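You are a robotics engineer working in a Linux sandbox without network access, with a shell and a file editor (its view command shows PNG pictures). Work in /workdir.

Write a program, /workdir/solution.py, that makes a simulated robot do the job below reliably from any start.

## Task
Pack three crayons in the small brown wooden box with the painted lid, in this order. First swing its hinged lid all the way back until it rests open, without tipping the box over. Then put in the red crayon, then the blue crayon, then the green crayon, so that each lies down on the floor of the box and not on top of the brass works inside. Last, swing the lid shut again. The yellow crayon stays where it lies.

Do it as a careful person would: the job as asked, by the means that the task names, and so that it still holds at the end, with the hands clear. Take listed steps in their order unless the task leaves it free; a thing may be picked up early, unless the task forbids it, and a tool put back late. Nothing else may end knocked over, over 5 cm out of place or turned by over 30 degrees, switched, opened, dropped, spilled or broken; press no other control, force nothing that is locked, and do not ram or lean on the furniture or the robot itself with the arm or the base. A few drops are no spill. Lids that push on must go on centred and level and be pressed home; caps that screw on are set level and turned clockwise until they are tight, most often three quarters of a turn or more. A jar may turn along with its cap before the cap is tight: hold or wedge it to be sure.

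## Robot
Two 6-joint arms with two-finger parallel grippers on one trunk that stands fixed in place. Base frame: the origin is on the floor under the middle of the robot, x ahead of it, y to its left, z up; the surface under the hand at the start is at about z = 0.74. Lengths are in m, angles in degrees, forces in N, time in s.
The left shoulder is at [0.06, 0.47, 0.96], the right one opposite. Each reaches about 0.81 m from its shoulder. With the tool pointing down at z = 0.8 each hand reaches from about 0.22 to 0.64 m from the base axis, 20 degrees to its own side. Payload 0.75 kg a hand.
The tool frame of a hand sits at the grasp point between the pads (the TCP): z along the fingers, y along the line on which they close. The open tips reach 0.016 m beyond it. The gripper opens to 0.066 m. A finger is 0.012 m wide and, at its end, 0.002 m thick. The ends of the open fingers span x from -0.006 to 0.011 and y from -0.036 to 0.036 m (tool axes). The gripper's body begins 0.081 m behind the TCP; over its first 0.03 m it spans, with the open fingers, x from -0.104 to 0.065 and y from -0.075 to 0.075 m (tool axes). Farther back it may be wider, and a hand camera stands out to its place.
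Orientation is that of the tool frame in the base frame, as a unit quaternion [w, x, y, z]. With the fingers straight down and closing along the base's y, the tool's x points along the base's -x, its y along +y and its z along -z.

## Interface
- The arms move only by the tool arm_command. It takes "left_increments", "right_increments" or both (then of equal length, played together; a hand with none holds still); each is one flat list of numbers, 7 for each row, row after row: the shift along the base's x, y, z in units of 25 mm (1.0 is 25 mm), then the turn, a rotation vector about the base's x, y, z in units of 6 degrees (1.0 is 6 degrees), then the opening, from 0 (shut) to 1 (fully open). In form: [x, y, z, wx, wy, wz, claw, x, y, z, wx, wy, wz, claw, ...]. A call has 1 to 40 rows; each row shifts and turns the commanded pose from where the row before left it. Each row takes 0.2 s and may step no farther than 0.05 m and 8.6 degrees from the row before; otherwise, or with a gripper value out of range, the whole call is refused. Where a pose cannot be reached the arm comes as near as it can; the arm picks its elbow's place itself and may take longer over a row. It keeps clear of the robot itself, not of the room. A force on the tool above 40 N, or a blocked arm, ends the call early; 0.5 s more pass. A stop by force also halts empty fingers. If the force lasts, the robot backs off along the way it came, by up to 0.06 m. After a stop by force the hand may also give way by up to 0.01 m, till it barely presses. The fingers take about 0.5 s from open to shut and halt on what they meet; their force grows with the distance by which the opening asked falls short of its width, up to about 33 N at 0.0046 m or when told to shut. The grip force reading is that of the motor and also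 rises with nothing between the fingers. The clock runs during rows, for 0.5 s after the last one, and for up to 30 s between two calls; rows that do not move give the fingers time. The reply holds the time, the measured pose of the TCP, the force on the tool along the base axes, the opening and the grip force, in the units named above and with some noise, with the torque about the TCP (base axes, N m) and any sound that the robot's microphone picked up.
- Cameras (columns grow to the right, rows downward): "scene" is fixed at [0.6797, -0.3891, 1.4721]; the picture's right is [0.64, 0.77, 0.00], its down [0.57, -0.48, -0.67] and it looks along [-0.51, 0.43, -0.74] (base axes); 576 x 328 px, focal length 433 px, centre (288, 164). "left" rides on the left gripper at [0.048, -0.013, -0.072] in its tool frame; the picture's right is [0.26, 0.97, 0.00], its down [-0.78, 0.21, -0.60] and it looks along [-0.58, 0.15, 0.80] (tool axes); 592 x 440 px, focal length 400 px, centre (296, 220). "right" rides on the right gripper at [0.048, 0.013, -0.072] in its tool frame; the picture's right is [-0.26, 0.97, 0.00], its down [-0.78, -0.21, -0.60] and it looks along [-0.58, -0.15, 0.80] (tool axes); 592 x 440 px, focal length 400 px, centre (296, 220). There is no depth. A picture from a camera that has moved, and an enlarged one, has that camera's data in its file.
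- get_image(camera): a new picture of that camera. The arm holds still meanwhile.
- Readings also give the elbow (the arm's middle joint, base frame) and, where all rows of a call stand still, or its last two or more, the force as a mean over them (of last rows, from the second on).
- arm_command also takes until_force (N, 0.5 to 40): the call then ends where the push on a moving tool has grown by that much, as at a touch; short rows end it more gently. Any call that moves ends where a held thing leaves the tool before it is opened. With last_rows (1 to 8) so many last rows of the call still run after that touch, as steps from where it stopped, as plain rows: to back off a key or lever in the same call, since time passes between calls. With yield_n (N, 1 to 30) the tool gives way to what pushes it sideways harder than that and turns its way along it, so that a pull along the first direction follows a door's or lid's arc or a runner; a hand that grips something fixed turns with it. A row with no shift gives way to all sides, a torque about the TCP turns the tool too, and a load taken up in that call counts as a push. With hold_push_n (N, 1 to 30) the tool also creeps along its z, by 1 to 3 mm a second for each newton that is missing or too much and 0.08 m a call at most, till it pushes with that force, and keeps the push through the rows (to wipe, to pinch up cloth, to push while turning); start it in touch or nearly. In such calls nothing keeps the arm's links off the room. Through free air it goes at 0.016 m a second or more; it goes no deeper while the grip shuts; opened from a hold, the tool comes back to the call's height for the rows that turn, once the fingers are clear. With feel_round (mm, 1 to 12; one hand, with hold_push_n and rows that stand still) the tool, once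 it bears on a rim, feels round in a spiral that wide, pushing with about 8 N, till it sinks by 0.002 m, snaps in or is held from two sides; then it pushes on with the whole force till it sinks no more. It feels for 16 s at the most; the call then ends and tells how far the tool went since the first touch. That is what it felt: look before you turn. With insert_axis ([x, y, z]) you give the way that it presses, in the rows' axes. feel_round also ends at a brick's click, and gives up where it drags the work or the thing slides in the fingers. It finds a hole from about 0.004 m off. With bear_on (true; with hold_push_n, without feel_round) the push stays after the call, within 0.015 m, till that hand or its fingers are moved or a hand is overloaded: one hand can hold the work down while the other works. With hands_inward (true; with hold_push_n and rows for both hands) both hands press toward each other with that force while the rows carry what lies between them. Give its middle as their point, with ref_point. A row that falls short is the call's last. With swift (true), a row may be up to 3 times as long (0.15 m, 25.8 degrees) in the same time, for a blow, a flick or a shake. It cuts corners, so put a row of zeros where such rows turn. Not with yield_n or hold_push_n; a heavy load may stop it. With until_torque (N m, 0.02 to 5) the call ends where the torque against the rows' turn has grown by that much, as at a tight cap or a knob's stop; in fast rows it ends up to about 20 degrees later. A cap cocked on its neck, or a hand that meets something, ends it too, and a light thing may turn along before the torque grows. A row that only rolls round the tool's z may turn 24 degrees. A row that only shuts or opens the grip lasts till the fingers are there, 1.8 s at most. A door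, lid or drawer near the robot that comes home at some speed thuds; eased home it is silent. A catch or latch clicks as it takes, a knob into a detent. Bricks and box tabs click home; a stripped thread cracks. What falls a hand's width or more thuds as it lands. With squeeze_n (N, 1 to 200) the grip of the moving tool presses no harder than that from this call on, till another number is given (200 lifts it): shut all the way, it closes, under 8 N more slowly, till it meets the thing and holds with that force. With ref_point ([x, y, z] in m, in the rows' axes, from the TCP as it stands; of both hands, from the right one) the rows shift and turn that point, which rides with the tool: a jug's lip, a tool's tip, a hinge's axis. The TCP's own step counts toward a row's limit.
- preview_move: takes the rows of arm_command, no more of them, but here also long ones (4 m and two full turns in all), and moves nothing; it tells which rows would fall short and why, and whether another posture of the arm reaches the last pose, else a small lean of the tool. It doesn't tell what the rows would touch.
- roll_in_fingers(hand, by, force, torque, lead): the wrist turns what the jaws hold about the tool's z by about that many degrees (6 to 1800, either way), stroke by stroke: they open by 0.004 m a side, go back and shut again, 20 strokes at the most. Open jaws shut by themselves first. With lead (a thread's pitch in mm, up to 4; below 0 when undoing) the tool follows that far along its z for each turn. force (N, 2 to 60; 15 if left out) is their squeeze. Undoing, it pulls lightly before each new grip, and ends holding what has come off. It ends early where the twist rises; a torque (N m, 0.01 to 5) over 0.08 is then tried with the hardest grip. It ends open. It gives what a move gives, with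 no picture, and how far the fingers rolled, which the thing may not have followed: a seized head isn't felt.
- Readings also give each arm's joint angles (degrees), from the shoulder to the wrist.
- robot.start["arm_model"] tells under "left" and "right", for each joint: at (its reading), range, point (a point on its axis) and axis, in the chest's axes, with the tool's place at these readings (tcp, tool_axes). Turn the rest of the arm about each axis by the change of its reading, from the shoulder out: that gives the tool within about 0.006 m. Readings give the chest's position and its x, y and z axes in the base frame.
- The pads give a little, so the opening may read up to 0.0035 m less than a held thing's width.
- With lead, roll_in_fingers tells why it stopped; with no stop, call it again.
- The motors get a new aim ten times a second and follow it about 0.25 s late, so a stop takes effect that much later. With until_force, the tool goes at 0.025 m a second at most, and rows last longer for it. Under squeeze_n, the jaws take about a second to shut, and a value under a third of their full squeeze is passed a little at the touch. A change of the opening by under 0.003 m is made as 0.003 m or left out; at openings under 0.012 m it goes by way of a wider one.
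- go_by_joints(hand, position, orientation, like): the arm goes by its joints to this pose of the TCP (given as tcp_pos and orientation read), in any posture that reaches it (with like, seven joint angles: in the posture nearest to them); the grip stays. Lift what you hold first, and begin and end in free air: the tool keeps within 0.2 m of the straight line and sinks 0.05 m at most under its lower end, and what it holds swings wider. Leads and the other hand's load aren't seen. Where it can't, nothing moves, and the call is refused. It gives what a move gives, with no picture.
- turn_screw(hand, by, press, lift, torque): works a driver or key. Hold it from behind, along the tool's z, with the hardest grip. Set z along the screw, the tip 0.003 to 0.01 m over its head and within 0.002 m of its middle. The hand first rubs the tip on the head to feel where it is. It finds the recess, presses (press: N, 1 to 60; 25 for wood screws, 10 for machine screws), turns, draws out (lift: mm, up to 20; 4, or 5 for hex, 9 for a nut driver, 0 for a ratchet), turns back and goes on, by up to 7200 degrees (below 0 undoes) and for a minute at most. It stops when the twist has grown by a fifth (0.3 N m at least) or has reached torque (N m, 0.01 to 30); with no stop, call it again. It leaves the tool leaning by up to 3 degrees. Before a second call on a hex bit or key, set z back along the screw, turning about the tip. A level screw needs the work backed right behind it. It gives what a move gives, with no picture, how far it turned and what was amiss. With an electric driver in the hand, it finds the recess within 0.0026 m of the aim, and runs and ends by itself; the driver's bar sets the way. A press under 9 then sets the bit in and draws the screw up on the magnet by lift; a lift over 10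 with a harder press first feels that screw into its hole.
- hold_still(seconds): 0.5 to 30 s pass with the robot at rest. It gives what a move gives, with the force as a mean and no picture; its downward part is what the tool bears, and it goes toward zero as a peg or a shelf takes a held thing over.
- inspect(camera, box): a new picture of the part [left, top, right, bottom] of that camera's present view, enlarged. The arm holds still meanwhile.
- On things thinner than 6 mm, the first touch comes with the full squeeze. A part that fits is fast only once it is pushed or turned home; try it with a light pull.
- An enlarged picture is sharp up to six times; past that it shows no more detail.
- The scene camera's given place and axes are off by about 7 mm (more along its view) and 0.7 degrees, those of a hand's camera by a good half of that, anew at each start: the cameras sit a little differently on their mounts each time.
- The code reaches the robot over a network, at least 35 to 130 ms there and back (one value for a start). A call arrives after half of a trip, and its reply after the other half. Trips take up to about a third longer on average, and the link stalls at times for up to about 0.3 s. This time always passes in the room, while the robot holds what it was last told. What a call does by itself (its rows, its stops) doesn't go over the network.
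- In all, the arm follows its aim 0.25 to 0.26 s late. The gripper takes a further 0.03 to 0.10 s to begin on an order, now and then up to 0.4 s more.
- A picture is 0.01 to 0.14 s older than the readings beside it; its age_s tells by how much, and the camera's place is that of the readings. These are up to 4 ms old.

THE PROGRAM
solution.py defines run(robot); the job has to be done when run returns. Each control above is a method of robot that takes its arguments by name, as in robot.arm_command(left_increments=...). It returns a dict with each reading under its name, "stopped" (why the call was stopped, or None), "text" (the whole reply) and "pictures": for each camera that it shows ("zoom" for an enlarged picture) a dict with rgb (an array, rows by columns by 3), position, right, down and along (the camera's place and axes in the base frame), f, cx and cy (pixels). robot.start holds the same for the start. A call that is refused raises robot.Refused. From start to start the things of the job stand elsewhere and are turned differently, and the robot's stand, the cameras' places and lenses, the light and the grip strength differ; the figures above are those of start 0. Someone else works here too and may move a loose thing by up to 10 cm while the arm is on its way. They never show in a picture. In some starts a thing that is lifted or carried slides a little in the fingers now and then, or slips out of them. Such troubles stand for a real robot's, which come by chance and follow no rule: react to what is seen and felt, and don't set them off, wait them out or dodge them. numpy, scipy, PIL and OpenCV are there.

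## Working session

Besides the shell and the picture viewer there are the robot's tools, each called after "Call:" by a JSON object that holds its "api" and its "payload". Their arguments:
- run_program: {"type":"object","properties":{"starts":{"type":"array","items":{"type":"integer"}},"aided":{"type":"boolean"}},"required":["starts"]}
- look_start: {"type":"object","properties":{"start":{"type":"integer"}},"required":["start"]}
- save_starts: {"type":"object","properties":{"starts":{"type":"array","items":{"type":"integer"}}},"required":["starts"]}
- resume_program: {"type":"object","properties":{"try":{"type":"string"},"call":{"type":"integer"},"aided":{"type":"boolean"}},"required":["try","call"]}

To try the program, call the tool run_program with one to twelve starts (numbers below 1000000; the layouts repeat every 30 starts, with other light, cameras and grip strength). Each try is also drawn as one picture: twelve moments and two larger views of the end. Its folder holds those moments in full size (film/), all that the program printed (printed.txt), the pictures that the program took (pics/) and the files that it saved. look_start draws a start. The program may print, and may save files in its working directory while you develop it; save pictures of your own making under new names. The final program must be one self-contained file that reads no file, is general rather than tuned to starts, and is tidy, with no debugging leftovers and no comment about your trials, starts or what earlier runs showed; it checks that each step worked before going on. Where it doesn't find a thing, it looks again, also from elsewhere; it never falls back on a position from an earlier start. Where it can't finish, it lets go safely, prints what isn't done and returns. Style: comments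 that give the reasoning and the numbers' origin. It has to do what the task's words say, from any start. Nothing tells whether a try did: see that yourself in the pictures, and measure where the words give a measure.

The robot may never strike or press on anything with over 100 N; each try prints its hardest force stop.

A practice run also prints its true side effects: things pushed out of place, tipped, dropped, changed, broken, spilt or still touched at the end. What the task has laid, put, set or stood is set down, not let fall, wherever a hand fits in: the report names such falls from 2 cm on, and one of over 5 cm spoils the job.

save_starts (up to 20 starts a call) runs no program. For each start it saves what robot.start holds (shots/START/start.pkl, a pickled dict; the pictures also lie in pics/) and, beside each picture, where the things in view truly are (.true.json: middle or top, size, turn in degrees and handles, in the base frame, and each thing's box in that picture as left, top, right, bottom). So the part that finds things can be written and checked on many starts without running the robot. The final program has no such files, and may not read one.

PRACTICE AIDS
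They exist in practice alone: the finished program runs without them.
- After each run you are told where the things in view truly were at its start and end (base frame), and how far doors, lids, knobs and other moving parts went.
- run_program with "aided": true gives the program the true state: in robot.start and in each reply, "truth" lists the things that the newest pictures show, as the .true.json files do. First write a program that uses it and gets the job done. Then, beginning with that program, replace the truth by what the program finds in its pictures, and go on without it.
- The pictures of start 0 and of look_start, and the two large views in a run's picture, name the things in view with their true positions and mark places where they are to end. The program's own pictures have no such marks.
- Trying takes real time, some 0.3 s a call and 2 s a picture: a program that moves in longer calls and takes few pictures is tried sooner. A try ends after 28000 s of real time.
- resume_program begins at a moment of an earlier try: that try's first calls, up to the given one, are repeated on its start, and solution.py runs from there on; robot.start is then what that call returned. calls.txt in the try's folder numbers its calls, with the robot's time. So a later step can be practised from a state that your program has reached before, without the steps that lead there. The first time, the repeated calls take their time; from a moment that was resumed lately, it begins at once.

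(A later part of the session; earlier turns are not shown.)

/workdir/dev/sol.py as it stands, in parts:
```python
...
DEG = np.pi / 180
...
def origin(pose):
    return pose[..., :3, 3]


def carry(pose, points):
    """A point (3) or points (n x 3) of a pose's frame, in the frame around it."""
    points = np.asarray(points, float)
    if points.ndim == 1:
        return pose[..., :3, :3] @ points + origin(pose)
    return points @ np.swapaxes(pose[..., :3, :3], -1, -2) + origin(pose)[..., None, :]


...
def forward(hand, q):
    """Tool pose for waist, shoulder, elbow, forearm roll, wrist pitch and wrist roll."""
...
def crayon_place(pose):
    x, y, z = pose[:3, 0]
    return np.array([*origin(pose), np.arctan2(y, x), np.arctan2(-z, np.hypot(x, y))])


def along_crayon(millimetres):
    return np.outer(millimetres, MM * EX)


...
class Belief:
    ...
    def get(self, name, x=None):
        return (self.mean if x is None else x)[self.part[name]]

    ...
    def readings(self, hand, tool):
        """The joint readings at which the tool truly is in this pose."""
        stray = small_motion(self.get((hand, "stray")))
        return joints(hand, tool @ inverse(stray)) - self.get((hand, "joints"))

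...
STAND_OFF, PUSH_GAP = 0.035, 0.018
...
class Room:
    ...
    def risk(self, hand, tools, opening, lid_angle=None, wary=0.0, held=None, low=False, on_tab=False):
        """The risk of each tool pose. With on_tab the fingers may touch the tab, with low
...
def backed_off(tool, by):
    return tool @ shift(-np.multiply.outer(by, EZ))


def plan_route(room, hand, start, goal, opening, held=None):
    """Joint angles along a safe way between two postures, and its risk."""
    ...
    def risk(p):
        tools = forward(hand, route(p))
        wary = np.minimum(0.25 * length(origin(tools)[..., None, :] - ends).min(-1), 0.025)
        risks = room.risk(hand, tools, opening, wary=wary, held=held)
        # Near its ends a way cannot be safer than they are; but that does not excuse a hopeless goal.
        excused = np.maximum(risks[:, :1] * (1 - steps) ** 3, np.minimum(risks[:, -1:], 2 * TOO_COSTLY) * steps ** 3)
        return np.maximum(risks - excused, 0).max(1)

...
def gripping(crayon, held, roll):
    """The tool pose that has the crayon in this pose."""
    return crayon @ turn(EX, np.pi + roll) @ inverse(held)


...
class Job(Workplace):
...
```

```bash
cd /workdir; cat src/p5_plan.py
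```

```text
# ---------------------------------------------------------------------------
# Planning. Every limit adds a risk of exp(-room to spare / scale), so a sum of
# risks under about 1 keeps all of them; matters of taste are added to that sum.
# ---------------------------------------------------------------------------

# From shoulder to wrist, with the elbow bent by 24 degrees. In a straighter arm
# the joints' friction alone reads as the 40 N at which the robot stops.
LONGEST_REACH = 0.5925
JOINT_LOW = np.array([-120, -60, 0, -130, 14, -166]) * DEG
JOINT_HIGH = np.array([120, 68, 165, 130, 123, 166]) * DEG
CLUTTER_Z, TALL_CLUTTER_Z = TABLE_Z + 0.06, TABLE_Z + 0.25   # wool and trays; the lantern
FLOOR = block((-80, 80), (-55, 55), (0, 20))
CRANK = block((80, 118), (0, 35), (5, 55))
SWEPT_BY_BOX = block((-80, 118), (-68, 90), (0, 190))
FINGER_POINTS = np.vstack([FINGER_END + part * (FINGER_WAIST - FINGER_END)
                           for part in (0, 0.1, 0.2, 0.33, 0.47, 0.63, 0.8, 1)] + [FINGER_ROOT])
PAD_MIDDLE, PAD_HALF, PAD_END = 3.1 * MM, 4.9 * MM, 16 * MM
TAB_OPENING, CRAYON_OPENING, RELEASE_OPENING = 0.060, 0.022, 0.015
STAND_OFF, PUSH_GAP = 0.035, 0.018
TOO_COSTLY = 8.0   # a limit is passed by twice its scale


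def danger(spare, scale):
    """exp(-spare / scale), continued as a straight line once the limit is well passed."""
    x = -np.asarray(spare) / scale
    return np.exp(np.minimum(x, 2)) * (1 + np.maximum(x - 2, 0))


def distance_to_box(points):
    """Distance from the walls, floor, works and crank (box frame). To the touch the barrel
    has domed ends, which the pictures do not show."""
    wall = np.stack([np.abs(distance_to(grown(HOLLOW, 4 * MM)[:, :2], points[..., :2])) - 4 * MM,
                     points[..., 2] - BODY[1, 2]], axis=-1)
    return np.minimum.reduce([
        length(np.maximum(wall, 0)) + 3 * np.minimum(wall.max(-1), 0),   # thin, but no way leads through it
        distance_to(BARREL_AXIS + np.outer([-1, 1], BARREL_HALF * EX), points) - BARREL_RADIUS,
        *(distance_to(part, points) for part in (FLOOR, WORKS, CRANK))])


def distance_to_crayon(pose, points):
    return distance_to(block((-42, 40), (0, 0), (0, 0)), carry(inverse(pose), points)) - CRAYON_RADIUS


class Room:
    """What an arm must keep clear of: the box, the sewing machine, crayons, and clutter."""

    def __init__(self, box, lid_angles, machine, crayons, spots=()):
        self.box, self.lid_angles, self.machine, self.crayons = box, lid_angles, machine, list(crayons)
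        self.spots = np.array([origin(pose)[:2] for pose in [box, *self.crayons, *spots]])

    def risk(self, hand, tools, opening, lid_angle=None, wary=0.0, held=None, low=False, on_tab=False):
        """The risk of each tool pose. With on_tab the fingers may touch the tab, with low
        they may go down to the table; wary widens all margins; held is a crayon in the tool."""
        shape = tools.shape[:-2]
        tools = tools.reshape(-1, 4, 4)
        q, wrist = joints(hand, tools), carry(tools, -WRIST_TO_TCP * EZ)
        total = (danger(LONGEST_REACH - length(wrist - SHOULDER[hand]), 4 * MM)
                 + danger(np.minimum(q - JOINT_LOW, JOINT_HIGH - q).min(1), 4 * DEG))
        near = total < 20
        total[~near] += 200
        if near.any():
            wary, *angles = (np.broadcast_to(value, shape).ravel()[near] for value in
                             (wary, *(self.lid_angles if lid_angle is None else [lid_angle])))
            spheres = gripper_spheres(hand)
            forearm = np.linspace(wrist[near], elbow(hand, q[near]), 7, axis=1)[:, 1:-1]
            body = np.concatenate([carry(tools[near], spheres[:, :3]), forearm], axis=1)
            fingers = np.vstack(both_fingers(FINGER_POINTS, opening))
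            if held is not None:
                fingers = np.vstack([fingers, carry(held, along_crayon([-48, 0, 20, 48]) + CRAYON_RADIUS * EZ)])
            total[near] += np.minimum(200, self._contact_risk(
                carry(tools[near], fingers), body, np.append(spheres[:, 3], [0.04] * 5),
                angles, on_tab, wary, low))
        return total.reshape(shape)

    def _contact_risk(self, fingers, body, radii, angles, on_tab, wary, low):
        def gaps(frame, distance):
            return (distance(carry(frame, fingers)).min(1) - wary,
                    (distance(carry(frame, body)) - radii).min(1) - wary)

        def from_cuboids(*cuboids):
            return lambda points: np.minimum.reduce([distance_to(c, points) for c in cuboids])

        to_box = inverse(self.box)
        finger_gap, body_gap = gaps(to_box, distance_to_box)
        risk = danger(finger_gap + MM, 2 * MM) + danger(body_gap - 3 * MM, 4 * MM)
        lid = from_cuboids(LID) if on_tab else from_cuboids(LID, TAB)
        finger_gap, body_gap = np.min([gaps(inverse(lid_pose(each)) @ to_box, lid) for each in angles], axis=0)
        risk += danger(finger_gap + MM, 1.2 * MM if on_tab else 2 * MM) + danger(body_gap - 3 * MM, 4 * MM)
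        risk += danger(np.minimum(*gaps(np.eye(4), from_cuboids(DECK))) - 8 * MM, 5 * MM)
        if self.machine is not None:
            machine = from_cuboids(MACHINE_FRAME, MACHINE_LEVER, MACHINE_BED - 15 * MM * EZ, SILL, WALL)
            risk += danger(np.minimum(*gaps(inverse(self.machine), machine)) - 12 * MM, 8 * MM)
        lowest = fingers[..., 2].min(1) - wary
        for pose in self.crayons if lowest.min() < CLUTTER_Z else ():
            risk += danger(distance_to_crayon(pose, fingers).min(1) - wary, 2 * MM)
        risk += danger(lowest - (TABLE_Z - 10 * MM if low else TABLE_Z + 15 * MM), 2 * MM)
        # Away from the things of the job nothing was surveyed, so the hand stays high there.
        away = length(body[:, :-5, None, :2] - self.spots).min(-1)
        ceiling = np.clip(CLUTTER_Z + away - 0.22, CLUTTER_Z, TALL_CLUTTER_Z)
        return risk + danger((body[:, :-5, 2] - radii[:-5] - ceiling).min(1) - wary, 5 * MM)


def plan(cost, low, high, count=1500, rounds=50, size=48):
    """The least cost within these bounds and its parameters, by differential evolution."""
    rng = np.random.default_rng(count)
    crowd = scatter(low, high, count)
    values = cost(crowd)
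    for _ in range(rounds):
        order = np.argsort(values)[:size]
        crowd, values = crowd[order], values[order]
        good, a, b = (crowd[rng.integers(among, size=size)] for among in (size // 5, size, size))
        young = crowd + rng.uniform(0.4, 0.9, (size, 1)) * (good - crowd + a - b)
        young = np.clip(np.where(rng.random(crowd.shape) < 0.85, young, crowd), low, high)
        tried = cost(young)
        crowd, values = np.where((tried < values)[:, None], young, crowd), np.minimum(tried, values)
    return values.min(), crowd[values.argmin()]


def backed_off(tool, by):
    return tool @ shift(-np.multiply.outer(by, EZ))


def plan_route(room, hand, start, goal, opening, held=None):
    """Joint angles along a safe way between two postures, and its risk."""
    steps = np.linspace(0, 1, 21)
    # The straight way in joint space, bent by two humps whose sizes are searched for.
    humps = np.stack([np.interp(steps, [0, 0.25, 0.75, 1], peak) for peak in ([0, 1, 0, 0], [0, 0, 1, 0])], 1)
    ends = origin(forward(hand, [start, goal]))

    def route(p):
        bends = np.zeros((len(p), 2, 6))
        bends[..., [0, 1, 2, 4]] = p.reshape(-1, 2, 4)
        return start + np.outer(steps, goal - start) + humps @ bends

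    def risk(p):
        tools = forward(hand, route(p))
        wary = np.minimum(0.25 * length(origin(tools)[..., None, :] - ends).min(-1), 0.025)
        risks = room.risk(hand, tools, opening, wary=wary, held=held)
        # Near its ends a way cannot be safer than they are; but that does not excuse a hopeless goal.
        excused = np.maximum(risks[:, :1] * (1 - steps) ** 3, np.minimum(risks[:, -1:], 2 * TOO_COSTLY) * steps ** 3)
        return np.maximum(risks - excused, 0).max(1)

    bends = np.zeros(8)
    if risk(bends[None])[0] > 0.3:
        most = np.array([20, 35, 35, 30] * 2) * DEG
        _, bends = plan(lambda p: risk(p) + 0.3 * length(p), -most, most, 100, 12, 20)
    return risk(bends[None])[0], route(bends[None])[0]


def plan_view(room, hand, lens, points, q, distance=0.22, seen=None, unlike=()):
    """A tool pose whose camera sees these points past its open fingers.

    lens is a view whose pose is the camera's mount; seen(eyes) gives the share of the
    points that shows from there; unlike lists camera places to keep away from.
    """
    middle = points.mean(0)

    def tools(p):
        turned = turn(p[:, :3] * [1, 1, 0]) @ turn(EZ, p[:, 2]) @ DOWN
        aim = origin(lens.pose) + lens.rays(p[:, 3:5] * lens.size) * p[:, 5:]
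        return shift(middle) @ turned @ shift(-aim)

    def cost(p):
        poses = tools(p)
        eyes = origin(poses @ lens.pose)
        missed = 1 - lens.shows(lens.project(carry(inverse(poses), points)), 25).mean(1)
        return (room.risk(hand, poses, FULL_OPENING, wary=15 * MM) + 4 * missed
                + (4 * (1 - seen(eyes)) if seen else 0) + 2 * np.log(p[:, 5] / distance) ** 2
                + sum(2.5 * danger(length(unit(eyes - middle) - unit(eye - middle)), 0.25) for eye in unlike[-2:])
                + 2 * (1 - unit(eyes - middle)[:, 2]) + 0.06 * length(joints(hand, poses) - q))

    value, best = plan(cost, [-0.9, -0.9, -4, 0.35, 0.15, 0.7 * distance],
                       [0.9, 0.9, 4, 0.65, 0.6, 1.6 * distance], 2000, 25)
    return value, tools(best[None])[0]


def blend(p, start, end, angles):
    """Parameters at these lid angles, from those at the start (first half) and at the end."""
    part = np.clip((np.asarray(angles) - start) / (end - start), 0, 1)[..., None]
    at_start, at_end = np.split(p, 2, axis=-1)
    return at_start * (1 - part) + at_end * part


def leaning(p):
    """The tool's attitude for a lean about x, a lean about y and a twist, from straight down."""
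    return turn(EX, p[..., 0]) @ turn(EY, p[..., 1]) @ turn(EZ, p[..., 2]) @ DOWN


# The spot on each side of the tab that the pads should cover: near its free end,
# so that the fingertips clear the lid while the tab swivels between them.
TAB_SIDES = np.array([(-20, -64, 76.5), (20, -64, 76.5)]) * MM


def plan_pinch(room, hand, start, end):
    """How to raise the lid by its tab: the cost, and the tool in the box frame for lid angles."""
    angles = np.linspace(start, end, 4)

    def tools(p, at):
        p = blend(p, start, end, at)
        return (shift(carry(lid_pose(at), TAB_SIDES.mean(0))) @ leaning(p)
                @ shift(-p[..., 3:4] * EX - p[..., 4:5] * EZ))

    def cost(p):
        local = tools(p[:, None], angles)
        sides = carry(inverse(local) @ lid_pose(angles), TAB_SIDES)
        depth = PAD_END - sides[..., 2]
        on_pad = np.minimum(depth, PAD_HALF + 0.25 * depth - np.abs(sides[..., 0] - PAD_MIDDLE))
        askew = length((sides[..., 0, :] - sides[..., 1, :])[..., ::2]) / (20 * MM)
        poses = room.box @ local
        ends = np.concatenate([poses[:, ::3], backed_off(poses[:, ::3], STAND_OFF)], axis=1)
        return ((room.risk(hand, poses, 0.042, angles, on_tab=True)
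                 + danger(on_pad.min(-1) - MM, 1.5 * MM)).max(1)
                + 0.5 * room.risk(hand, ends, TAB_OPENING, np.tile(angles[::3], 2), on_tab=True).max(1)
                + 0.5 * danger(depth[:, 0].min(1) - 4 * MM, 3 * MM)   # a stretched arm rises by as much as it grips
                + (askew ** 2 + 20 * local[..., 1, 1] ** 2).mean(1)   # a skew grip would turn the box
                + 0.03 * (p[:, 0] ** 2 + p[:, 5] ** 2))

    options = []
    for twist in (-90 * DEG, 90 * DEG):
        low = [-75 * DEG, -35 * DEG, twist - 20 * DEG, 0, -3 * MM]
        high = [75 * DEG, 35 * DEG, twist + 20 * DEG, 6 * MM, 13 * MM]
        options.append(plan(cost, low * 2, high * 2))
    value, best = min(options, key=first)
    note('   pinch',hand,value,(best*([1/DEG]*3+[1000]*2+[1/DEG]*3+[1000]*2)).round()) #DEV
    return value, lambda at: tools(best, at)


SHUT_FINGERS = np.vstack(both_fingers(np.linspace(FINGER_END, FINGER_WAIST, 21)[:14].reshape(-1, 3), 0))


def plan_push(room, hand, start, end):
    """How to push the lid round with shut fingers: the cost, and the tool in the box frame
    for lid angles and a gap between fingers and lid."""
    angles = np.linspace(start, end, 5)
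    face, side = (LID[1, 2], 1) if end < start else (LID[0, 2], -1)

    def sunk(local, rim):
        """How deep the fingers reach through the lid's face, not counting so wide a rim."""
        points = carry(local, SHUT_FINGERS)
        over = (np.abs(points[..., :2]) < LID[1, :2] - rim).all(-1)
        return np.where(over, side * (face - points[..., 2]), -0.05).max(-1)

    def on_lid(p, at):
        p = blend(p, start, end, at)
        return (shift(p[..., 3:4] * EX + p[..., 4:5] * EY + face * EZ) @ turn(EX, at) @ leaning(p)
                @ shift(-PAD_MIDDLE * EX - PAD_END * EZ))

    def tools(p, at, gap):
        local = on_lid(p, at)
        return lid_pose(at) @ shift(np.multiply.outer(side * (sunk(local, MM) + gap), EZ)) @ local

    def spread(p):
        """The twist and the place along the hinge at the end count from those at the start."""
        return p + np.hstack([0 * p[:, :5], p[:, :5] * [0, 0, 1, 1, 0]])

    def cost(p):
        each = spread(p)[:, None]
        local = on_lid(each, angles)
        # Where a finger's flank meets the lid's edge, it must not slope so that it rides over it.
        slope = (sunk(local, MM) - sunk(local, 11 * MM)) / (10 * MM)
        clear = room.box @ tools(each, angles[::4], PUSH_GAP)
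        ends = np.concatenate([clear, backed_off(clear, STAND_OFF)], axis=1)
        return ((room.risk(hand, room.box @ tools(each, angles, 6 * MM), 0, angles) + 0.5 * slope ** 4).max(1)
                + 0.5 * room.risk(hand, ends, 0, np.tile(angles[::4], 2), wary=3 * MM).max(1)
                + 0.05 * ((p[:, [0, 1, 5, 6, 7]] ** 2).sum(1) + (p[:, 3] / 0.05) ** 2)
                + 0.1 * ((p[:, 9] - p[:, 4]) / 0.02) ** 2 + 0.3 * ramp(np.abs(each[:, 0, 8]), 0.06, 0.08))

    high = np.array([75 * DEG, 70 * DEG, 4, 66 * MM, -25 * MM, 75 * DEG, 70 * DEG, 1, 5 * MM, -25 * MM])
    low = np.where(high < 0, -48 * MM, -high)
    value, best = plan(cost, low, high)
    note('   push',hand,value,(best*([1/DEG]*3+[1000]*2+[1/DEG]*3+[1000]*2)).round()) #DEV
    return value, lambda at, gap=0.0: tools(spread(best[None])[0], at, gap)


# The four strips of floor around the works: where a crayon lies in each, against the wall, and
# the way in from that wall. Each takes one crayon. The front one is 13 mm wide and the rear
# one 16 mm. At the ends the barrel leaves a pinch of 9 mm, with room again under it.
SLOTS = {"front": (np.array([0, -42, 25]) * MM, EY), "rear": (np.array([0, 42, 25]) * MM, -EY),
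         "crank end": (np.array([67, 0, 25]) * MM, -EX), "far end": (np.array([-67, 0, 25]) * MM, EX)}
ENDS = ("crank end", "far end")

# The fingers fit into none of them, so the crayon goes in aslant till its point rests on the
# floor, and only then is let go. The point's way there: back, in from the wall, and up. Just
# over the comb it brushes the wall, which guides it more exactly than the arm could.
WAY_IN = np.array([(20, 12, 75), (10, 5, 32), (7, -1.5, 21), (3, -0.5, 7), (0, 0, 0.5)]) * MM

# A hold: which way round, the crayon's pitch between the pads, and where along it they sit.
HOLD_LOW, HOLD_HIGH = [-1, -42 * DEG, -35 * MM], [1, 42 * DEG, -8 * MM]
# An entry: which way along the strip, the slope, the roll about the crayon, how far the point goes.
ENTRY_LOW, ENTRY_HIGH = [-1, 24 * DEG, -40 * DEG, 37 * MM], [1, 50 * DEG, 40 * DEG, 54 * MM]


def either_way(p):
    return np.where(p > 0, 1.0, -1.0)


def held_crayon(hold):
    """The crayon in the tool frame; its axis is 4.5 mm up from the fingertips' lowest corner."""
    way, pitch, spot = np.moveaxis(hold, -1, 0)
    depth = (4.5 * MM - PAD_HALF * np.abs(np.sin(pitch))) / np.cos(pitch)
    return (shift(PAD_MIDDLE * EX + np.multiply.outer(PAD_END - depth, EZ)) @ turn(EZ, np.pi * (way > 0))
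            @ turn(EY, -pitch) @ shift(-np.multiply.outer(spot, EX)))


def gripping(crayon, held, roll):
    """The tool pose that has the crayon in this pose."""
    return crayon @ turn(EX, np.pi + roll) @ inverse(held)


def way_in(slot, entry):
    """The crayon's poses (box frame) along WAY_IN."""
    middle, inward = SLOTS[slot]
    way, slope, roll, point = np.moveaxis(entry[..., None, :], -1, 0)
    back, inset, up = WAY_IN.T
    if slot in ENDS:
        inset = np.where(inset > 0, inset, inset.min())   # off the wall, the barrel would roll it over
        # The point goes right up to the front wall, so that the blunt end clears the rear one.
        way, point = np.full_like(way, -inward[0]), HOLLOW[1, 1] - CRAYON_RADIUS * np.sin(slope)
    elif slot == "front":
        point = 0.8 * point + 4 * MM   # here it slides on by about 5 mm as it sinks, and must not block an end
    along = either_way(way)[..., None] * np.cross(EZ, inward)
    # To the touch a crayon is a square bar, so it needs more room when it is rolled.
    half = CRAYON_RADIUS * (np.cos(roll) + np.abs(np.sin(roll)))
    points = (middle + along * (point - back)[..., None] + inward * (inset + half - CRAYON_RADIUS)[..., None]
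              + EZ * (up + half * np.cos(slope) - CRAYON_RADIUS)[..., None])
    # The rear strip has room to keep the fingers off the wall by a slight skew.
    heading = np.arctan2(along[..., 1], along[..., 0]) + either_way(way) * (slot == "rear") * 4 * DEG
    return shift(points) @ turn(EZ, heading) @ turn(EY, slope) @ shift(-CRAYON_HALF * EX)


def entry_cost(room, hand, slot, held, entry):
    crayons = room.box @ way_in(slot, entry)[:, [0, 2, -1]]
    tools = gripping(crayons, held[..., None, :, :], entry[:, 2:3])
    point = carry(crayons[:, -1], CRAYON_HALF * EX)[:, None]
    lying = point - unit(crayons[:, -1:, :3, 0] * [1, 1, 0]) * np.linspace(0.005, 0.09, 12)[:, None]
    crowding = sum(danger(distance_to_crayon(other, lying).min(1) - CRAYON_RADIUS, 2 * MM)
                   for other in room.crayons)
    return (room.risk(hand, tools, RELEASE_OPENING).max(1) + crowding
            + ((entry[:, 1] - 24 * DEG) / (40 * DEG)) ** 2 + ((entry[:, 3] - 47 * MM) / (30 * MM)) ** 2
            + (entry[:, 2] / ((100 if slot == "rear" else 13) * DEG)) ** 2)


def grasp_cost(room, hand, crayon, hold, roll):
    """The cost of taking a crayon from this pose, or of laying it there."""
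    tools = gripping(crayon, held_crayon(hold), roll)
    way = np.stack([tools, backed_off(tools, STAND_OFF)], axis=1)
    return (room.risk(hand, way, CRAYON_OPENING, low=True).max(1)
            + 0.3 * (roll / (15 * DEG)) ** 2 + 0.3 * hold[:, 1] ** 2 + 0.1 * ((hold[:, 2] + 0.022) / 0.02) ** 2
            + 0.15 * (hold[:, 0] > 0))   # that way round the fingers hide most of it from their camera


def plan_packing(room, hand, slot, crayon=None):
    """The cost of bringing a crayon into a slot with one hand, the hold, and the roll of the
    grasp. Without a crayon it is the cost for one that lies just right."""
    def cost(p):
        total = entry_cost(room, hand, slot, held_crayon(p[:, :3]), p[:, 4:])
        return total + (0.6 * p[:, 1] ** 2 if crayon is None else grasp_cost(room, hand, crayon, p[:, :3], p[:, 3]))

    value, best = plan(cost, [*HOLD_LOW, -25 * DEG, *ENTRY_LOW], [*HOLD_HIGH, 25 * DEG, *ENTRY_HIGH], 1200, 35, 40)
    plan_packing.last=best #DEV
    return value, best[:3], best[3]


def plan_entry(room, hand, slot, held):
    """The cost of the best way into a slot for a crayon held like this, and that entry."""
    return plan(lambda p: entry_cost(room, hand, slot, held, p), ENTRY_LOW, ENTRY_HIGH, 400, 20, 30)


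# Ways of a fingertip: in from a slot's middle, and up from the table. It presses
# in front of the barrel's axis, or the crayon would see-saw over the barrel's end.
PRESS_WAY = np.array([(-1, 95), (-1, 58), (-1, 50), (-1, 32)]) * MM
PRESS_SPAN = np.array([-12, 10]) * MM


def plan_finger(room, hand, slot, way=PRESS_WAY, span=PRESS_SPAN):
    """How to take one fingertip along a way, somewhere in a span of the slot's length, with the other
    finger outside the wall. Gives the cost, the opening, that fingertip (tool frame), and the tool
    (box frame) for points of the way."""
    middle, inward = SLOTS[slot]
    across = np.abs(inward)

    def tip(p):
        side = either_way(leaning(p)[..., :3, 1] @ inward)
        return PAD_MIDDLE * EX + PAD_END * EZ + np.multiply.outer(side * (p[..., 4] / 2 + MM), EY)

    def tools(p, points):
        spots = middle * across + p[..., 3:4] * across[[1, 0, 2]] + np.asarray(points) @ [inward, EZ]
        return shift(spots) @ leaning(p) @ shift(-tip(p))

    def cost(p):
        return (room.risk(hand, room.box @ tools(p[:, None], way), p[0, 4], low=True).max(1) + 4 * p[:, 4]
                + 0.4 * length(p[:, :2]) ** 2 + ((p[:, 3] - span[1]) / 0.025) ** 2)

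    options = []
    for twist, opening in itertools.product(np.array([0, 180]) - 90 * across[0], (0.028, FULL_OPENING)):
        centre = np.array([0, 0, twist * DEG, span.mean(), opening])
        half = [*(25 + 20 * across[:2]) * DEG, 40 * DEG, np.ptp(span) / 2, 0]
        options.append(plan(cost, centre - half, centre + half, 200, 20, 20))
    value, best = min(options, key=first)
    note('   press', hand, slot, value, best / [DEG, DEG, DEG, MM, MM]) #DEV
    return value, best[4], tip(best), lambda points: tools(best, points)


def plan_relay(room, giver, crayon, taker, hold, views):
    """Where one hand should lay a crayon down so that a hand can take it with the given hold.
    Gives the cost, the first hand's hold and roll, and the crayon's new pose."""
    around = lattice(block((-75, 75), (-36, 36), (-5, -5)), (7, 5, 1))
    # The table is convex, so it surely is under every place between the things on it.
    hull = cv2.convexHull(room.spots.astype(np.float32))

    def laid(p):
        return on_table(p[..., 4:]) @ shift(CRAYON_RADIUS * EZ)

    def cost(p):
        poses, level = laid(p), np.zeros(len(p))
        points = carry(poses, around)
        bare = np.max([evidence(view, "table", points[..., None, :], 0) for view in views], axis=0)
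        gap = np.min([distance_to(SWEPT_BY_BOX, carry(inverse(room.box), points)),
                      *(distance_to_crayon(other, points) for other in room.crayons)], axis=(0, 2))
        inside = [cv2.pointPolygonTest(hull, spot, True) for spot in p[:, 4:6].tolist()]
        return (grasp_cost(room, giver, crayon, p[:, :3], p[:, 3])
                + grasp_cost(room, giver, poses, p[:, :3], level)
                + grasp_cost(room, taker, poses, np.tile(hold, (len(p), 1)), level)
                + 3 * (1 - bare.mean(1)) + danger(gap, 8 * MM) + danger(np.add(inside, 0.04), 0.015))

    value, best = plan(cost, [*HOLD_LOW, -35 * DEG, 0.29, -0.2, -4], [1, 42 * DEG, 0.015, 35 * DEG, 0.55, 0.25, 4])
    return value, best[:3], best[3], laid(best)
```

```bash
cd /workdir; ls runs/043_start9410 | head -30; cat dev/harness.py; cat dev/exp.py | head -60; cat dev/stub.py
```

```text
calls.txt
film
film.png
log.pkl
notes.txt
pics
printed.txt
sol_used.txt
solution.py
states.pkl
"""Dev wrapper: logs every call, compares beliefs with the truth in aided runs."""
import sys; sys.path.insert(0,'/workdir/dev')
import sol, pickle, time, traceback, builtins
from sol import *
SOURCE=open(sol.__file__).read()
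class Rec:
    def __init__(s,robot):
        s.r=robot; s.start=robot.start; s.Refused=robot.Refused; s.log=[('start',{},dict(robot.start))]; s.truth=robot.start.get('truth'); s.f=open('notes.txt','w',buffering=1); s.aided=bool(s.truth)
    def __getattr__(s,n):
        def call(**k):
            o=getattr(s.r,n)(**k); s.log.append((n,k,o))
            if o.get('truth') and o.get('pictures'): s.truth=o['truth']
            return o
        return call
def fmt(a):
    if isinstance(a,(float,np.floating)): return f'{a:.3g}'
    if isinstance(a,(list,tuple,np.ndarray)): return '['+' '.join(fmt(x) for x in a)+']'
    return str(a)
def tbox(T):
    b=[t for t in T or () if t['name']=='music box']
    return (shift([*b[0]['centre'][:2],0.74])@turn(EZ,b[0]['yaw']*DEG),b[0]['tilt']) if b else (None,None)
def cmp_crayon(R,job,P):
    B,_=tbox(R.truth); C=[t for t in R.truth or () if t['name']=='wax crayon']; p=crayon_place(P)
    o=f" inbox {fmt((crayon_place(inverse(job.belief.box())@P)/[MM,MM,MM,DEG,DEG]).round(1))}"
    if not C: return o
    t=min(C,key=lambda t:length(t['centre']-origin(P)))
    o+=f" err {fmt(((origin(P)-t['centre'])/MM).round(1))} yaw {(p[3]/DEG-t['yaw']-90+180)%360-180:.0f} dip {p[4]/DEG:.0f}/{t['tilt']}"
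    if B is not None and length(origin(B)-t['centre'])<.2: o+=f" true inbox {fmt((carry(inverse(B),t['centre'])/MM).round())} z {fmt((np.array(t['foot_top_z'])-.74)/MM)}"
    return o
def make_note(R):
    def note(*a,box=None,crayon=None,miss=None,held=None,peek=None,machine=None):
        o=f'{len(R.log)-1:3d} '+' '.join(fmt(x) for x in a)
        if peek and R.aided: R.get_image(camera=held[1].hand); R.get_image(camera='scene'); box=peek
        if box:
            B,tilt=tbox(R.truth); L=[t['now'] for t in R.truth or () if t['name']=='music box lid']
            o+=f" box {fmt((box.belief.get('box')/[MM,MM,DEG]).round())} lid {box.belief.lid()/DEG:.1f}"
            if B is not None: D=inverse(B)@box.belief.box(); o+=f" /{fmt(L)} err {fmt((origin(D)[:2]/MM).round(1))} {rotation_vector(D)[2]/DEG:.1f}"+(f' TILT {tilt}' if tilt else '')
        if machine and machine.machine is not None:
            o+=fmt([*origin(machine.machine)[:2],rotation_vector(machine.machine)[2]/DEG])
            M=[t for t in R.start.get('truth') or () if t['name']=='sewing machine']
            if M: o+=f" true {M[0]['centre']} {M[0]['yaw']+90}"
        if crayon: o+=cmp_crayon(R,crayon,crayon.crayon())
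        if held: o+=cmp_crayon(R,held[0],held[1].tool()@held[0].held)
        if miss:
            F=[e[2][miss[0].hand+'_contact_force'] for e in R.log if miss[0].hand+'_contact_force' in e[2]][-1]
            o+=f" miss {fmt(((origin(miss[0].tool())-origin(miss[1]))/MM).round(1))} {length(rotation_vector(inverse(miss[1])@miss[0].tool()))/DEG:.1f} F {fmt(F)}"
        print(o,file=R.f)
    return note
STATES={}
def snap(job,name):
    R=job.robot; keep={id(R):R}
    for k in ('overviews','lenses','surveys'): keep[id(getattr(job,k))]=getattr(job,k)
    d=copy.deepcopy(job.__dict__,keep); d['robot']=None
    for a in d['arms'].values(): a.robot=None
    STATES.setdefault(len(R.log)-1,d); sol.note('snap',name)
def wrap(name):
    f=getattr(sol.Job,name)
    def g(job,*a,**k): snap(job,name); return f(job,*a,**k)
    setattr(sol.Job,name,g)
for n in ('pack','put_in','swing_lid'): wrap(n)
def restore(R,run,call):
    job=sol.Job.__new__(sol.Job); job.__dict__.update(pickle.load(open(f'/workdir/runs/{run}/states.pkl','rb'))[call]); job.robot=R; job.__dict__.setdefault('surveys',[None]*9)
    for a in job.arms.values(): a.robot=R
    R.log=[('skip',{},{})]*call+R.log; R.aided=True
    return job
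def run(robot,resume=None,body=None):
    R=Rec(robot); sol.note=make_note(R); t=time.process_time(); open('sol_used.txt','w').write(SOURCE)
    def pr(*a):
        sol.note('##',*a)
        if a[0]!='Done:': builtins.print(*[str(x)[:110] for x in a])
    sol.print=pr
    try:
        if resume: body(restore(R,*resume))
        else: sol.run(R)
    except Exception: traceback.print_exc(); traceback.print_exc(file=R.f)
    finally:
        pickle.dump(R.log,open('log.pkl','wb')); pickle.dump(STATES,open('states.pkl','wb')); print('calls',len(R.log),'cpu',round(time.process_time()-t))
import harness, sol
from sol import *
SKIP=True
def state(job,arm,tag):
    R=job.robot; R.get_image(camera=arm.hand); T1=R.truth; 
    if sum(t['name']=='music box' for t in T1)==0: R.get_image(camera='scene')
    B,tilt=harness.tbox(R.truth); b=[t for t in R.truth if t['name']=='music box'][0]
    o=f"box {b['centre']} {b['yaw']} {tilt} |"
    for t in R.truth:
        if t['name']=='wax crayon' and length(origin(B)-t['centre'])<.15:
            if not(SKIP and abs(carry(inverse(B),t["centre"])[1])>.035): o+=f" {harness.fmt((carry(inverse(B),t['centre'])/MM).round(1))} yaw {(t['yaw']+90-b['yaw']+180)%360-180:.0f} tilt {t['tilt']} z {harness.fmt((np.array(t['foot_top_z'])-.74)/MM)} |"
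    if job.held is not None: o+=' believed tip '+harness.fmt((carry(inverse(job.belief.box())@arm.tool()@job.held,CRAYON_HALF*EX)/MM).round(1))
    sol.print(tag,*o.split('|'))
def at(job,x,y,z,head,slope,roll=0):
    return job.belief.box()@gripping(shift(np.array([x,y,z])*MM)@turn(EZ,head*DEG)@turn(EY,slope*DEG)@shift(-CRAYON_HALF*EX),job.held,roll*DEG)
def probe1(job):
    h='left'; arm=job.arms[h]; H=180
    job.approach_box(h,inverse(job.belief.box())@at(job,-20,-3,90,H,35))
    job.track_box(job.check_hold(h),.3)
    arm.move(at(job,-20,-3,50,H,35)); arm.settle(at(job,-20,-3,50,H,35)); job.track_box(job.check_hold(h),.3)
    state(job,arm,'hover')
    arm.move(at(job,-20,-3,23,H,35),CREEPING,True); state(job,arm,'teeth')
    arm.move(at(job,-20,-3,50,H,42)); arm.move(at(job,-30,-38,50,H,42)); arm.settle(at(job,-30,-40,45,H,42)); job.track_box(job.check_hold(h),.5); arm.settle(at(job,-30,-40,45,H,42))
    state(job,arm,'hover front')
    arm.move(at(job,-30,-40.5,23,H,42),CREEPING,True); state(job,arm,'front')
    job.let_go(arm,RELEASE_OPENING); arm.move(backed_off(arm.tool(),.04)); state(job,arm,'dropped')
def go_in(job,h,x,y,H,slope,roll):
    arm=job.arms[h]; r=roll*np.sign(np.cos(H*DEG))
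    job.approach_box(h,inverse(job.belief.box())@at(job,x,y-8,95,H,slope,r))
    job.track_box(job.check_hold(h),.3)
    arm.move(at(job,x,y-3,58,H,slope,r)); arm.settle(at(job,x,y-1,55,H,slope,r)); job.track_box(job.check_hold(h),.3)
    arm.move(at(job,x,y,38,H,slope,r),CREEPING); return arm,r
def probe2(job):
    arm,r=go_in(job,'right',22,36,-3,26,56)
    state(job,arm,'low')
    arm.move(at(job,22,36,25,-3,26,r),2*MM,True); state(job,arm,'in')
    job.let_go(arm,RELEASE_OPENING); arm.move(backed_off(arm.tool(),.05)); state(job,arm,'dropped')
    job.locate_crayon('blue'); job.survey_box('left',2); job.take('blue','left',np.array([1,3*DEG,-.031]),0); harness.snap(job,'blue')
    probe3(job)
def probe3(job):
    arm,r=go_in(job,'left',-21,40,180,26,50)
    state(job,arm,'low')
    arm.move(at(job,-21,41,30,179,26,r),2*MM,True); state(job,arm,'on A')
    arm.move(at(job,-21,34.5,29,179,26,r),2*MM,True); state(job,arm,'wedged')
    arm.move(at(job,-21,41,27,180,26,-35),2*MM,True); state(job,arm,'at wall')
    job.let_go(arm,RELEASE_OPENING); arm.move(backed_off(arm.tool(),.05)); state(job,arm,'dropped')
def tip(job,x,y,z,lx,ly,tw):
    return job.belief.box()@shift(np.array([x,y,z])*MM)@leaning(np.array([lx,ly,tw])*DEG)@shift(-PAD_MIDDLE*EX-PAD_END*EZ)
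def probe4(job):
    h='left'; arm=job.arms[h]; L=(0,-27,TW)
    job.approach_box(h,inverse(job.belief.box())@tip(job,55,-8,90,*L),0)
    arm.move(tip(job,64,-8,55,*L)); arm.settle(tip(job,66,-8,52,*L)); state(job,arm,'hover')
    for z in (42,38,35,32,29,26):
        arm.move(tip(job,66,-8,z,*L),2*MM,True); F=job.robot.log[-1][2]['left_contact_force']
        state(job,arm,f'z {z} F {F} tip {(carry(inverse(job.belief.box())@arm.tool(),PAD_MIDDLE*EX+PAD_END*EZ)/MM).round()}')
    arm.move(tip(job,55,-8,90,*L)); state(job,arm,'after')
TW=-90
def vx(job,x,y,z,head,slope,roll):
    T=turn(EZ,head*DEG)@turn(EY,slope*DEG); P=carry(T@turn(EX,roll*DEG),corners(CRAYON))
    return job.belief.box()@gripping(shift(np.array([x,y,z])*MM-P[P[:,2].argmin()])@T,job.held,roll*DEG)
import sys; sys.path.insert(0,'/workdir/dev')
from harness import run
```

```bash
cd /workdir; cat src/p6_arm.py; tail -5 runs/043_start9410/calls.txt | cut -c1-200
```

```text
# ---------------------------------------------------------------------------
# Moving an arm whose joints are soft and sticky
# ---------------------------------------------------------------------------

class Setback(Exception):
    """A step went otherwise than planned; it is worth looking again and starting it anew."""


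# Travel of the tool in one row of 0.2 s; a degree of turn counts as 4.3 mm.
BRISK, GENTLE, CREEPING = 30 * MM, 8 * MM, 3 * MM
# With the elbow straighter than this, friction reads as over 30 N on the tool. It then
# turns slowly, and a stop by force does not yet mean that the arm has met something.
STRETCHED = ELBOW_KINK + 34 * DEG
STIFFNESS = np.array([130, 220, 1000, 70, 1000, 35])   # N m per radian, from force and lag readings


class Arm:
    def __init__(self, robot, hand, belief):
        self.robot, self.hand, self.belief = robot, hand, belief
        self.opening = FULL_OPENING
        self.way = np.zeros(6, int)      # the direction in which each joint last turned
        self.trim = np.zeros(6)          # the lead that each joint still lacked in recent moves
        self.read(robot.start)
        self.aim, self.aim_known = forward(hand, self.q), False   # the commanded pose

    def read(self, reply):
        w, x, y, z = reply[self.hand + "_orientation"]
        pose = shift(reply[self.hand + "_tcp_pos"]) @ turn(Rotation.from_quat([x, y, z, w]).as_rotvec())
        self.q, self.width = joints(self.hand, pose), reply[self.hand + "_grip_width"]
        self.belief.arm_moved(self.hand, self.q)

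    def tool(self):
        return self.belief.tool(self.hand, self.q)

    def aim_for(self, q):
        """The command that leaves the joints at q: it must lead them by their sag under gravity
        and, in the direction they turn, by their friction (degrees, from command minus reading)."""
        upper, fore = np.sin(q[1] + ELBOW_KINK), np.sin(q[1] + q[2])
        sag = np.array([0, 1.35 * upper + 0.55 * fore, 0.4 * fore, 0, 0, 0])
        friction = np.array([0.14, 0.48 + 0.5 * abs(sag[1]), 0.4, 0.15, 0.22, 0.1])
        q = q + (friction * self.way - sag) * DEG + self.trim
        q[2] = max(q[2], ELBOW_KINK + 9 * DEG)   # a straighter arm counts as out of reach
        q[5] = np.clip(q[5], -174 * DEG, 174 * DEG)
        return forward(self.hand, q)

    def rows_to(self, aim):
        step, twist = origin(aim) - origin(self.aim), rotation_vector(aim @ inverse(self.aim))
        count = 1 + int(max(length(step) / 0.048, length(twist) / (8.4 * DEG)))
        self.aim = aim
        return [[*step / count / 0.025, *twist / count / (6 * DEG), self.opening / FULL_OPENING]] * count

    def synchronise(self):
        """Rows count from the commanded pose, which no reading tells; a move by joints sets it."""
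        self.way[:] = 0
        self.aim = self.aim_for(self.q)
        x, y, z, w = Rotation.from_matrix(self.aim[:3, :3]).as_quat().tolist()
        try:
            self.read(self.robot.go_by_joints(hand=self.hand, position=origin(self.aim).tolist(),
                                              orientation=[w, x, y, z]))
            self.aim_known = True
        except self.robot.Refused:
            self.aim = forward(self.hand, self.q)

    def send(self, rows, **options):
        for start in range(0, len(rows), 40):
            increments = np.ravel(rows[start:start + 40]).tolist()
            try:
                reply = self.robot.arm_command(**{self.hand + "_increments": increments}, **options)
                self.read(reply)
                trouble = reply["stopped"] or "out of reach" in reply["text"] and "a pose was out of reach"
            except self.robot.Refused as why:
                trouble = f"a move was refused: {why}"
            if trouble:
                self.aim, self.aim_known = forward(self.hand, self.q), False   # it is now about where the arm stands
                raise Setback(trouble)

    def follow(self, path, pace, touching=False, retries=2):
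        """Go through these joint readings and come to rest."""
        path = np.vstack([self.q, path])
        turns = np.abs(np.diff(path, axis=0))
        turns[:, 2] *= 1 + 2.5 * ramp(path[1:, 2], STRETCHED, STRETCHED - 6 * DEG)
        travel = np.maximum(length(np.diff(origin(forward(self.hand, path)), axis=0)), 4.3 * MM / DEG * turns.max(1))
        passed = np.append(0, np.cumsum(travel + 1e-9))
        stops = np.linspace(0, passed[-1], 2 + int(passed[-1] / pace))
        postures = np.stack([np.interp(stops, passed, column) for column in path.T], axis=1)
        rows, run = [], np.zeros(6)
        for before, q in zip(postures, postures[1:]):
            way = np.where(np.abs(q - before) > 0.005 * DEG, np.sign(q - before), 0).astype(int)
            run = np.where(way == self.way, run, 0) + np.abs(q - before)
            self.way = way
            rows += self.rows_to(self.aim_for(q))
        try:
            self.send(rows + 2 * self.rows_to(self.aim))
        except Setback as why:
            if self.q[2] > STRETCHED or "force" not in str(why) or not retries:
                raise
            note('retry', self.q / DEG) #DEV
            self.synchronise()
            reached = length(postures[:-1] - self.q).argmin()
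            return self.follow(postures[reached + 1:], 0.6 * pace, touching, retries - 1)
        if not touching:
            lack = np.clip(path[-1] - self.q, -0.6 * DEG, 0.6 * DEG)
            self.trim += 0.3 * lack * (run > 0.15 * DEG)

    def move(self, tools, pace=GENTLE, touching=False):
        """Take the tool through these true poses."""
        self.follow(self.belief.readings(self.hand, np.asarray(tools)), pace, touching)

    def settle(self, tool, tolerance=1.2 * MM):
        """Mend what a move left over. The shoulder is too sticky for such small steps, so the
        other joints make them, which costs a fraction of a degree in the tool's attitude."""
        for _ in range(3):
            miss = origin(tool) - origin(self.tool())
            if length(miss) < tolerance * (1 + (self.q[2] < STRETCHED + 3 * DEG)):   # stretched, it overshoots
                return
            if length(miss) > 5 * MM:
                self.move(tool, CREEPING)
                continue
            slope = np.diag([1, 0, 1, 1, 1, 0]) @ tcp_slope(self.hand, self.q)
            self.follow(self.q + slope @ np.linalg.solve(slope.T @ slope + 1e-3 * np.eye(3), miss), CREEPING)

    def bear_down(self, tool, point, forces):
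        """Keep this true pose, with a point of the tool pushing down; one force vector for each row."""
        q = self.belief.readings(self.hand, tool)
        gives = forces @ tcp_slope(self.hand, q, point).T / STIFFNESS
        self.way[:] = [0, 1, 0, 0, 0, 0]
        self.send([row for give in gives for row in self.rows_to(self.aim_for(q + give))])

    def grip(self, opening, **options):
        """Set the fingers, with the arm's command eased so that it pushes on nothing."""
        self.way[:] = 0
        rows = self.rows_to(self.aim_for(self.q))
        self.opening = opening
        self.send(rows + 3 * self.rows_to(self.aim), **options)
169 502.8 s arm_command
170 502.8 s inspect
171 503.0 s get_image
172 505.8 s arm_command
173 508.0 s arm_command
```

```bash
cd /workdir/dev; cat > t_route.py <<'E'
import pickle,sys,time
import sol
from sol import *
sol.note=lambda *a,**k:None
S=pickle.load(open('/workdir/runs/043_start9410/states.pkl','rb')); print(list(S))
job=Job.__new__(Job); job.__dict__.update(S[173]); h='right'; arm=job.arms[h]
np.set_printoptions(precision=2,suppress=True,linewidth=170)
tool=backed_off(gripping(job.taken_from,job.first_held,0),STAND_OFF)
off=job.belief.get((h,'joints')); a=arm.q+off; b=job.belief.readings(h,tool)+off
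print(a/DEG,b/DEG, origin(arm.tool()), origin(tool), job.belief.get('box'))
room=job.room()
print('ends',room.risk(h,forward(h,[a,b]),0.009,held=job.held), room.risk(h,forward(h,[a,b]),0.009,held=job.first_held),room.risk(h,forward(h,[a,b]),0.009))
print(crayon_place(tool@job.held), carry(tool@job.held,along_crayon([-48,48])))
r,path=plan_route(room,h,a,b,0.009,job.held); print(r)
print(room.risk(h,forward(h,path),0.009,held=job.held))
E
OMP_NUM_THREADS=1 python t_route.py
```

```text
[9, 13, 25, 35, 44, 49, 58, 73, 98, 103, 117, 131, 136, 155, 166, 172, 173]
[47.01 30.13 71.6   3.75 44.81 -7.08] [ 36.17  23.95 114.79  17.7   37.8  103.86] [ 0.47 -0.02  0.96] [ 0.35 -0.21  0.79] [0.45 0.   0.91]
ends [ 0. 44.] [0. 0.] [0. 0.]
[ 0.35 -0.17  0.76  1.73  0.4 ] [[ 0.35 -0.21  0.78]
 [ 0.34 -0.13  0.75]]
28.004738250866524
[ 0.    0.    0.    0.    0.    0.    0.    0.    0.01  0.03  0.05  0.04  0.02  0.01  0.    0.    0.    0.    0.    0.32 44.  ]
```

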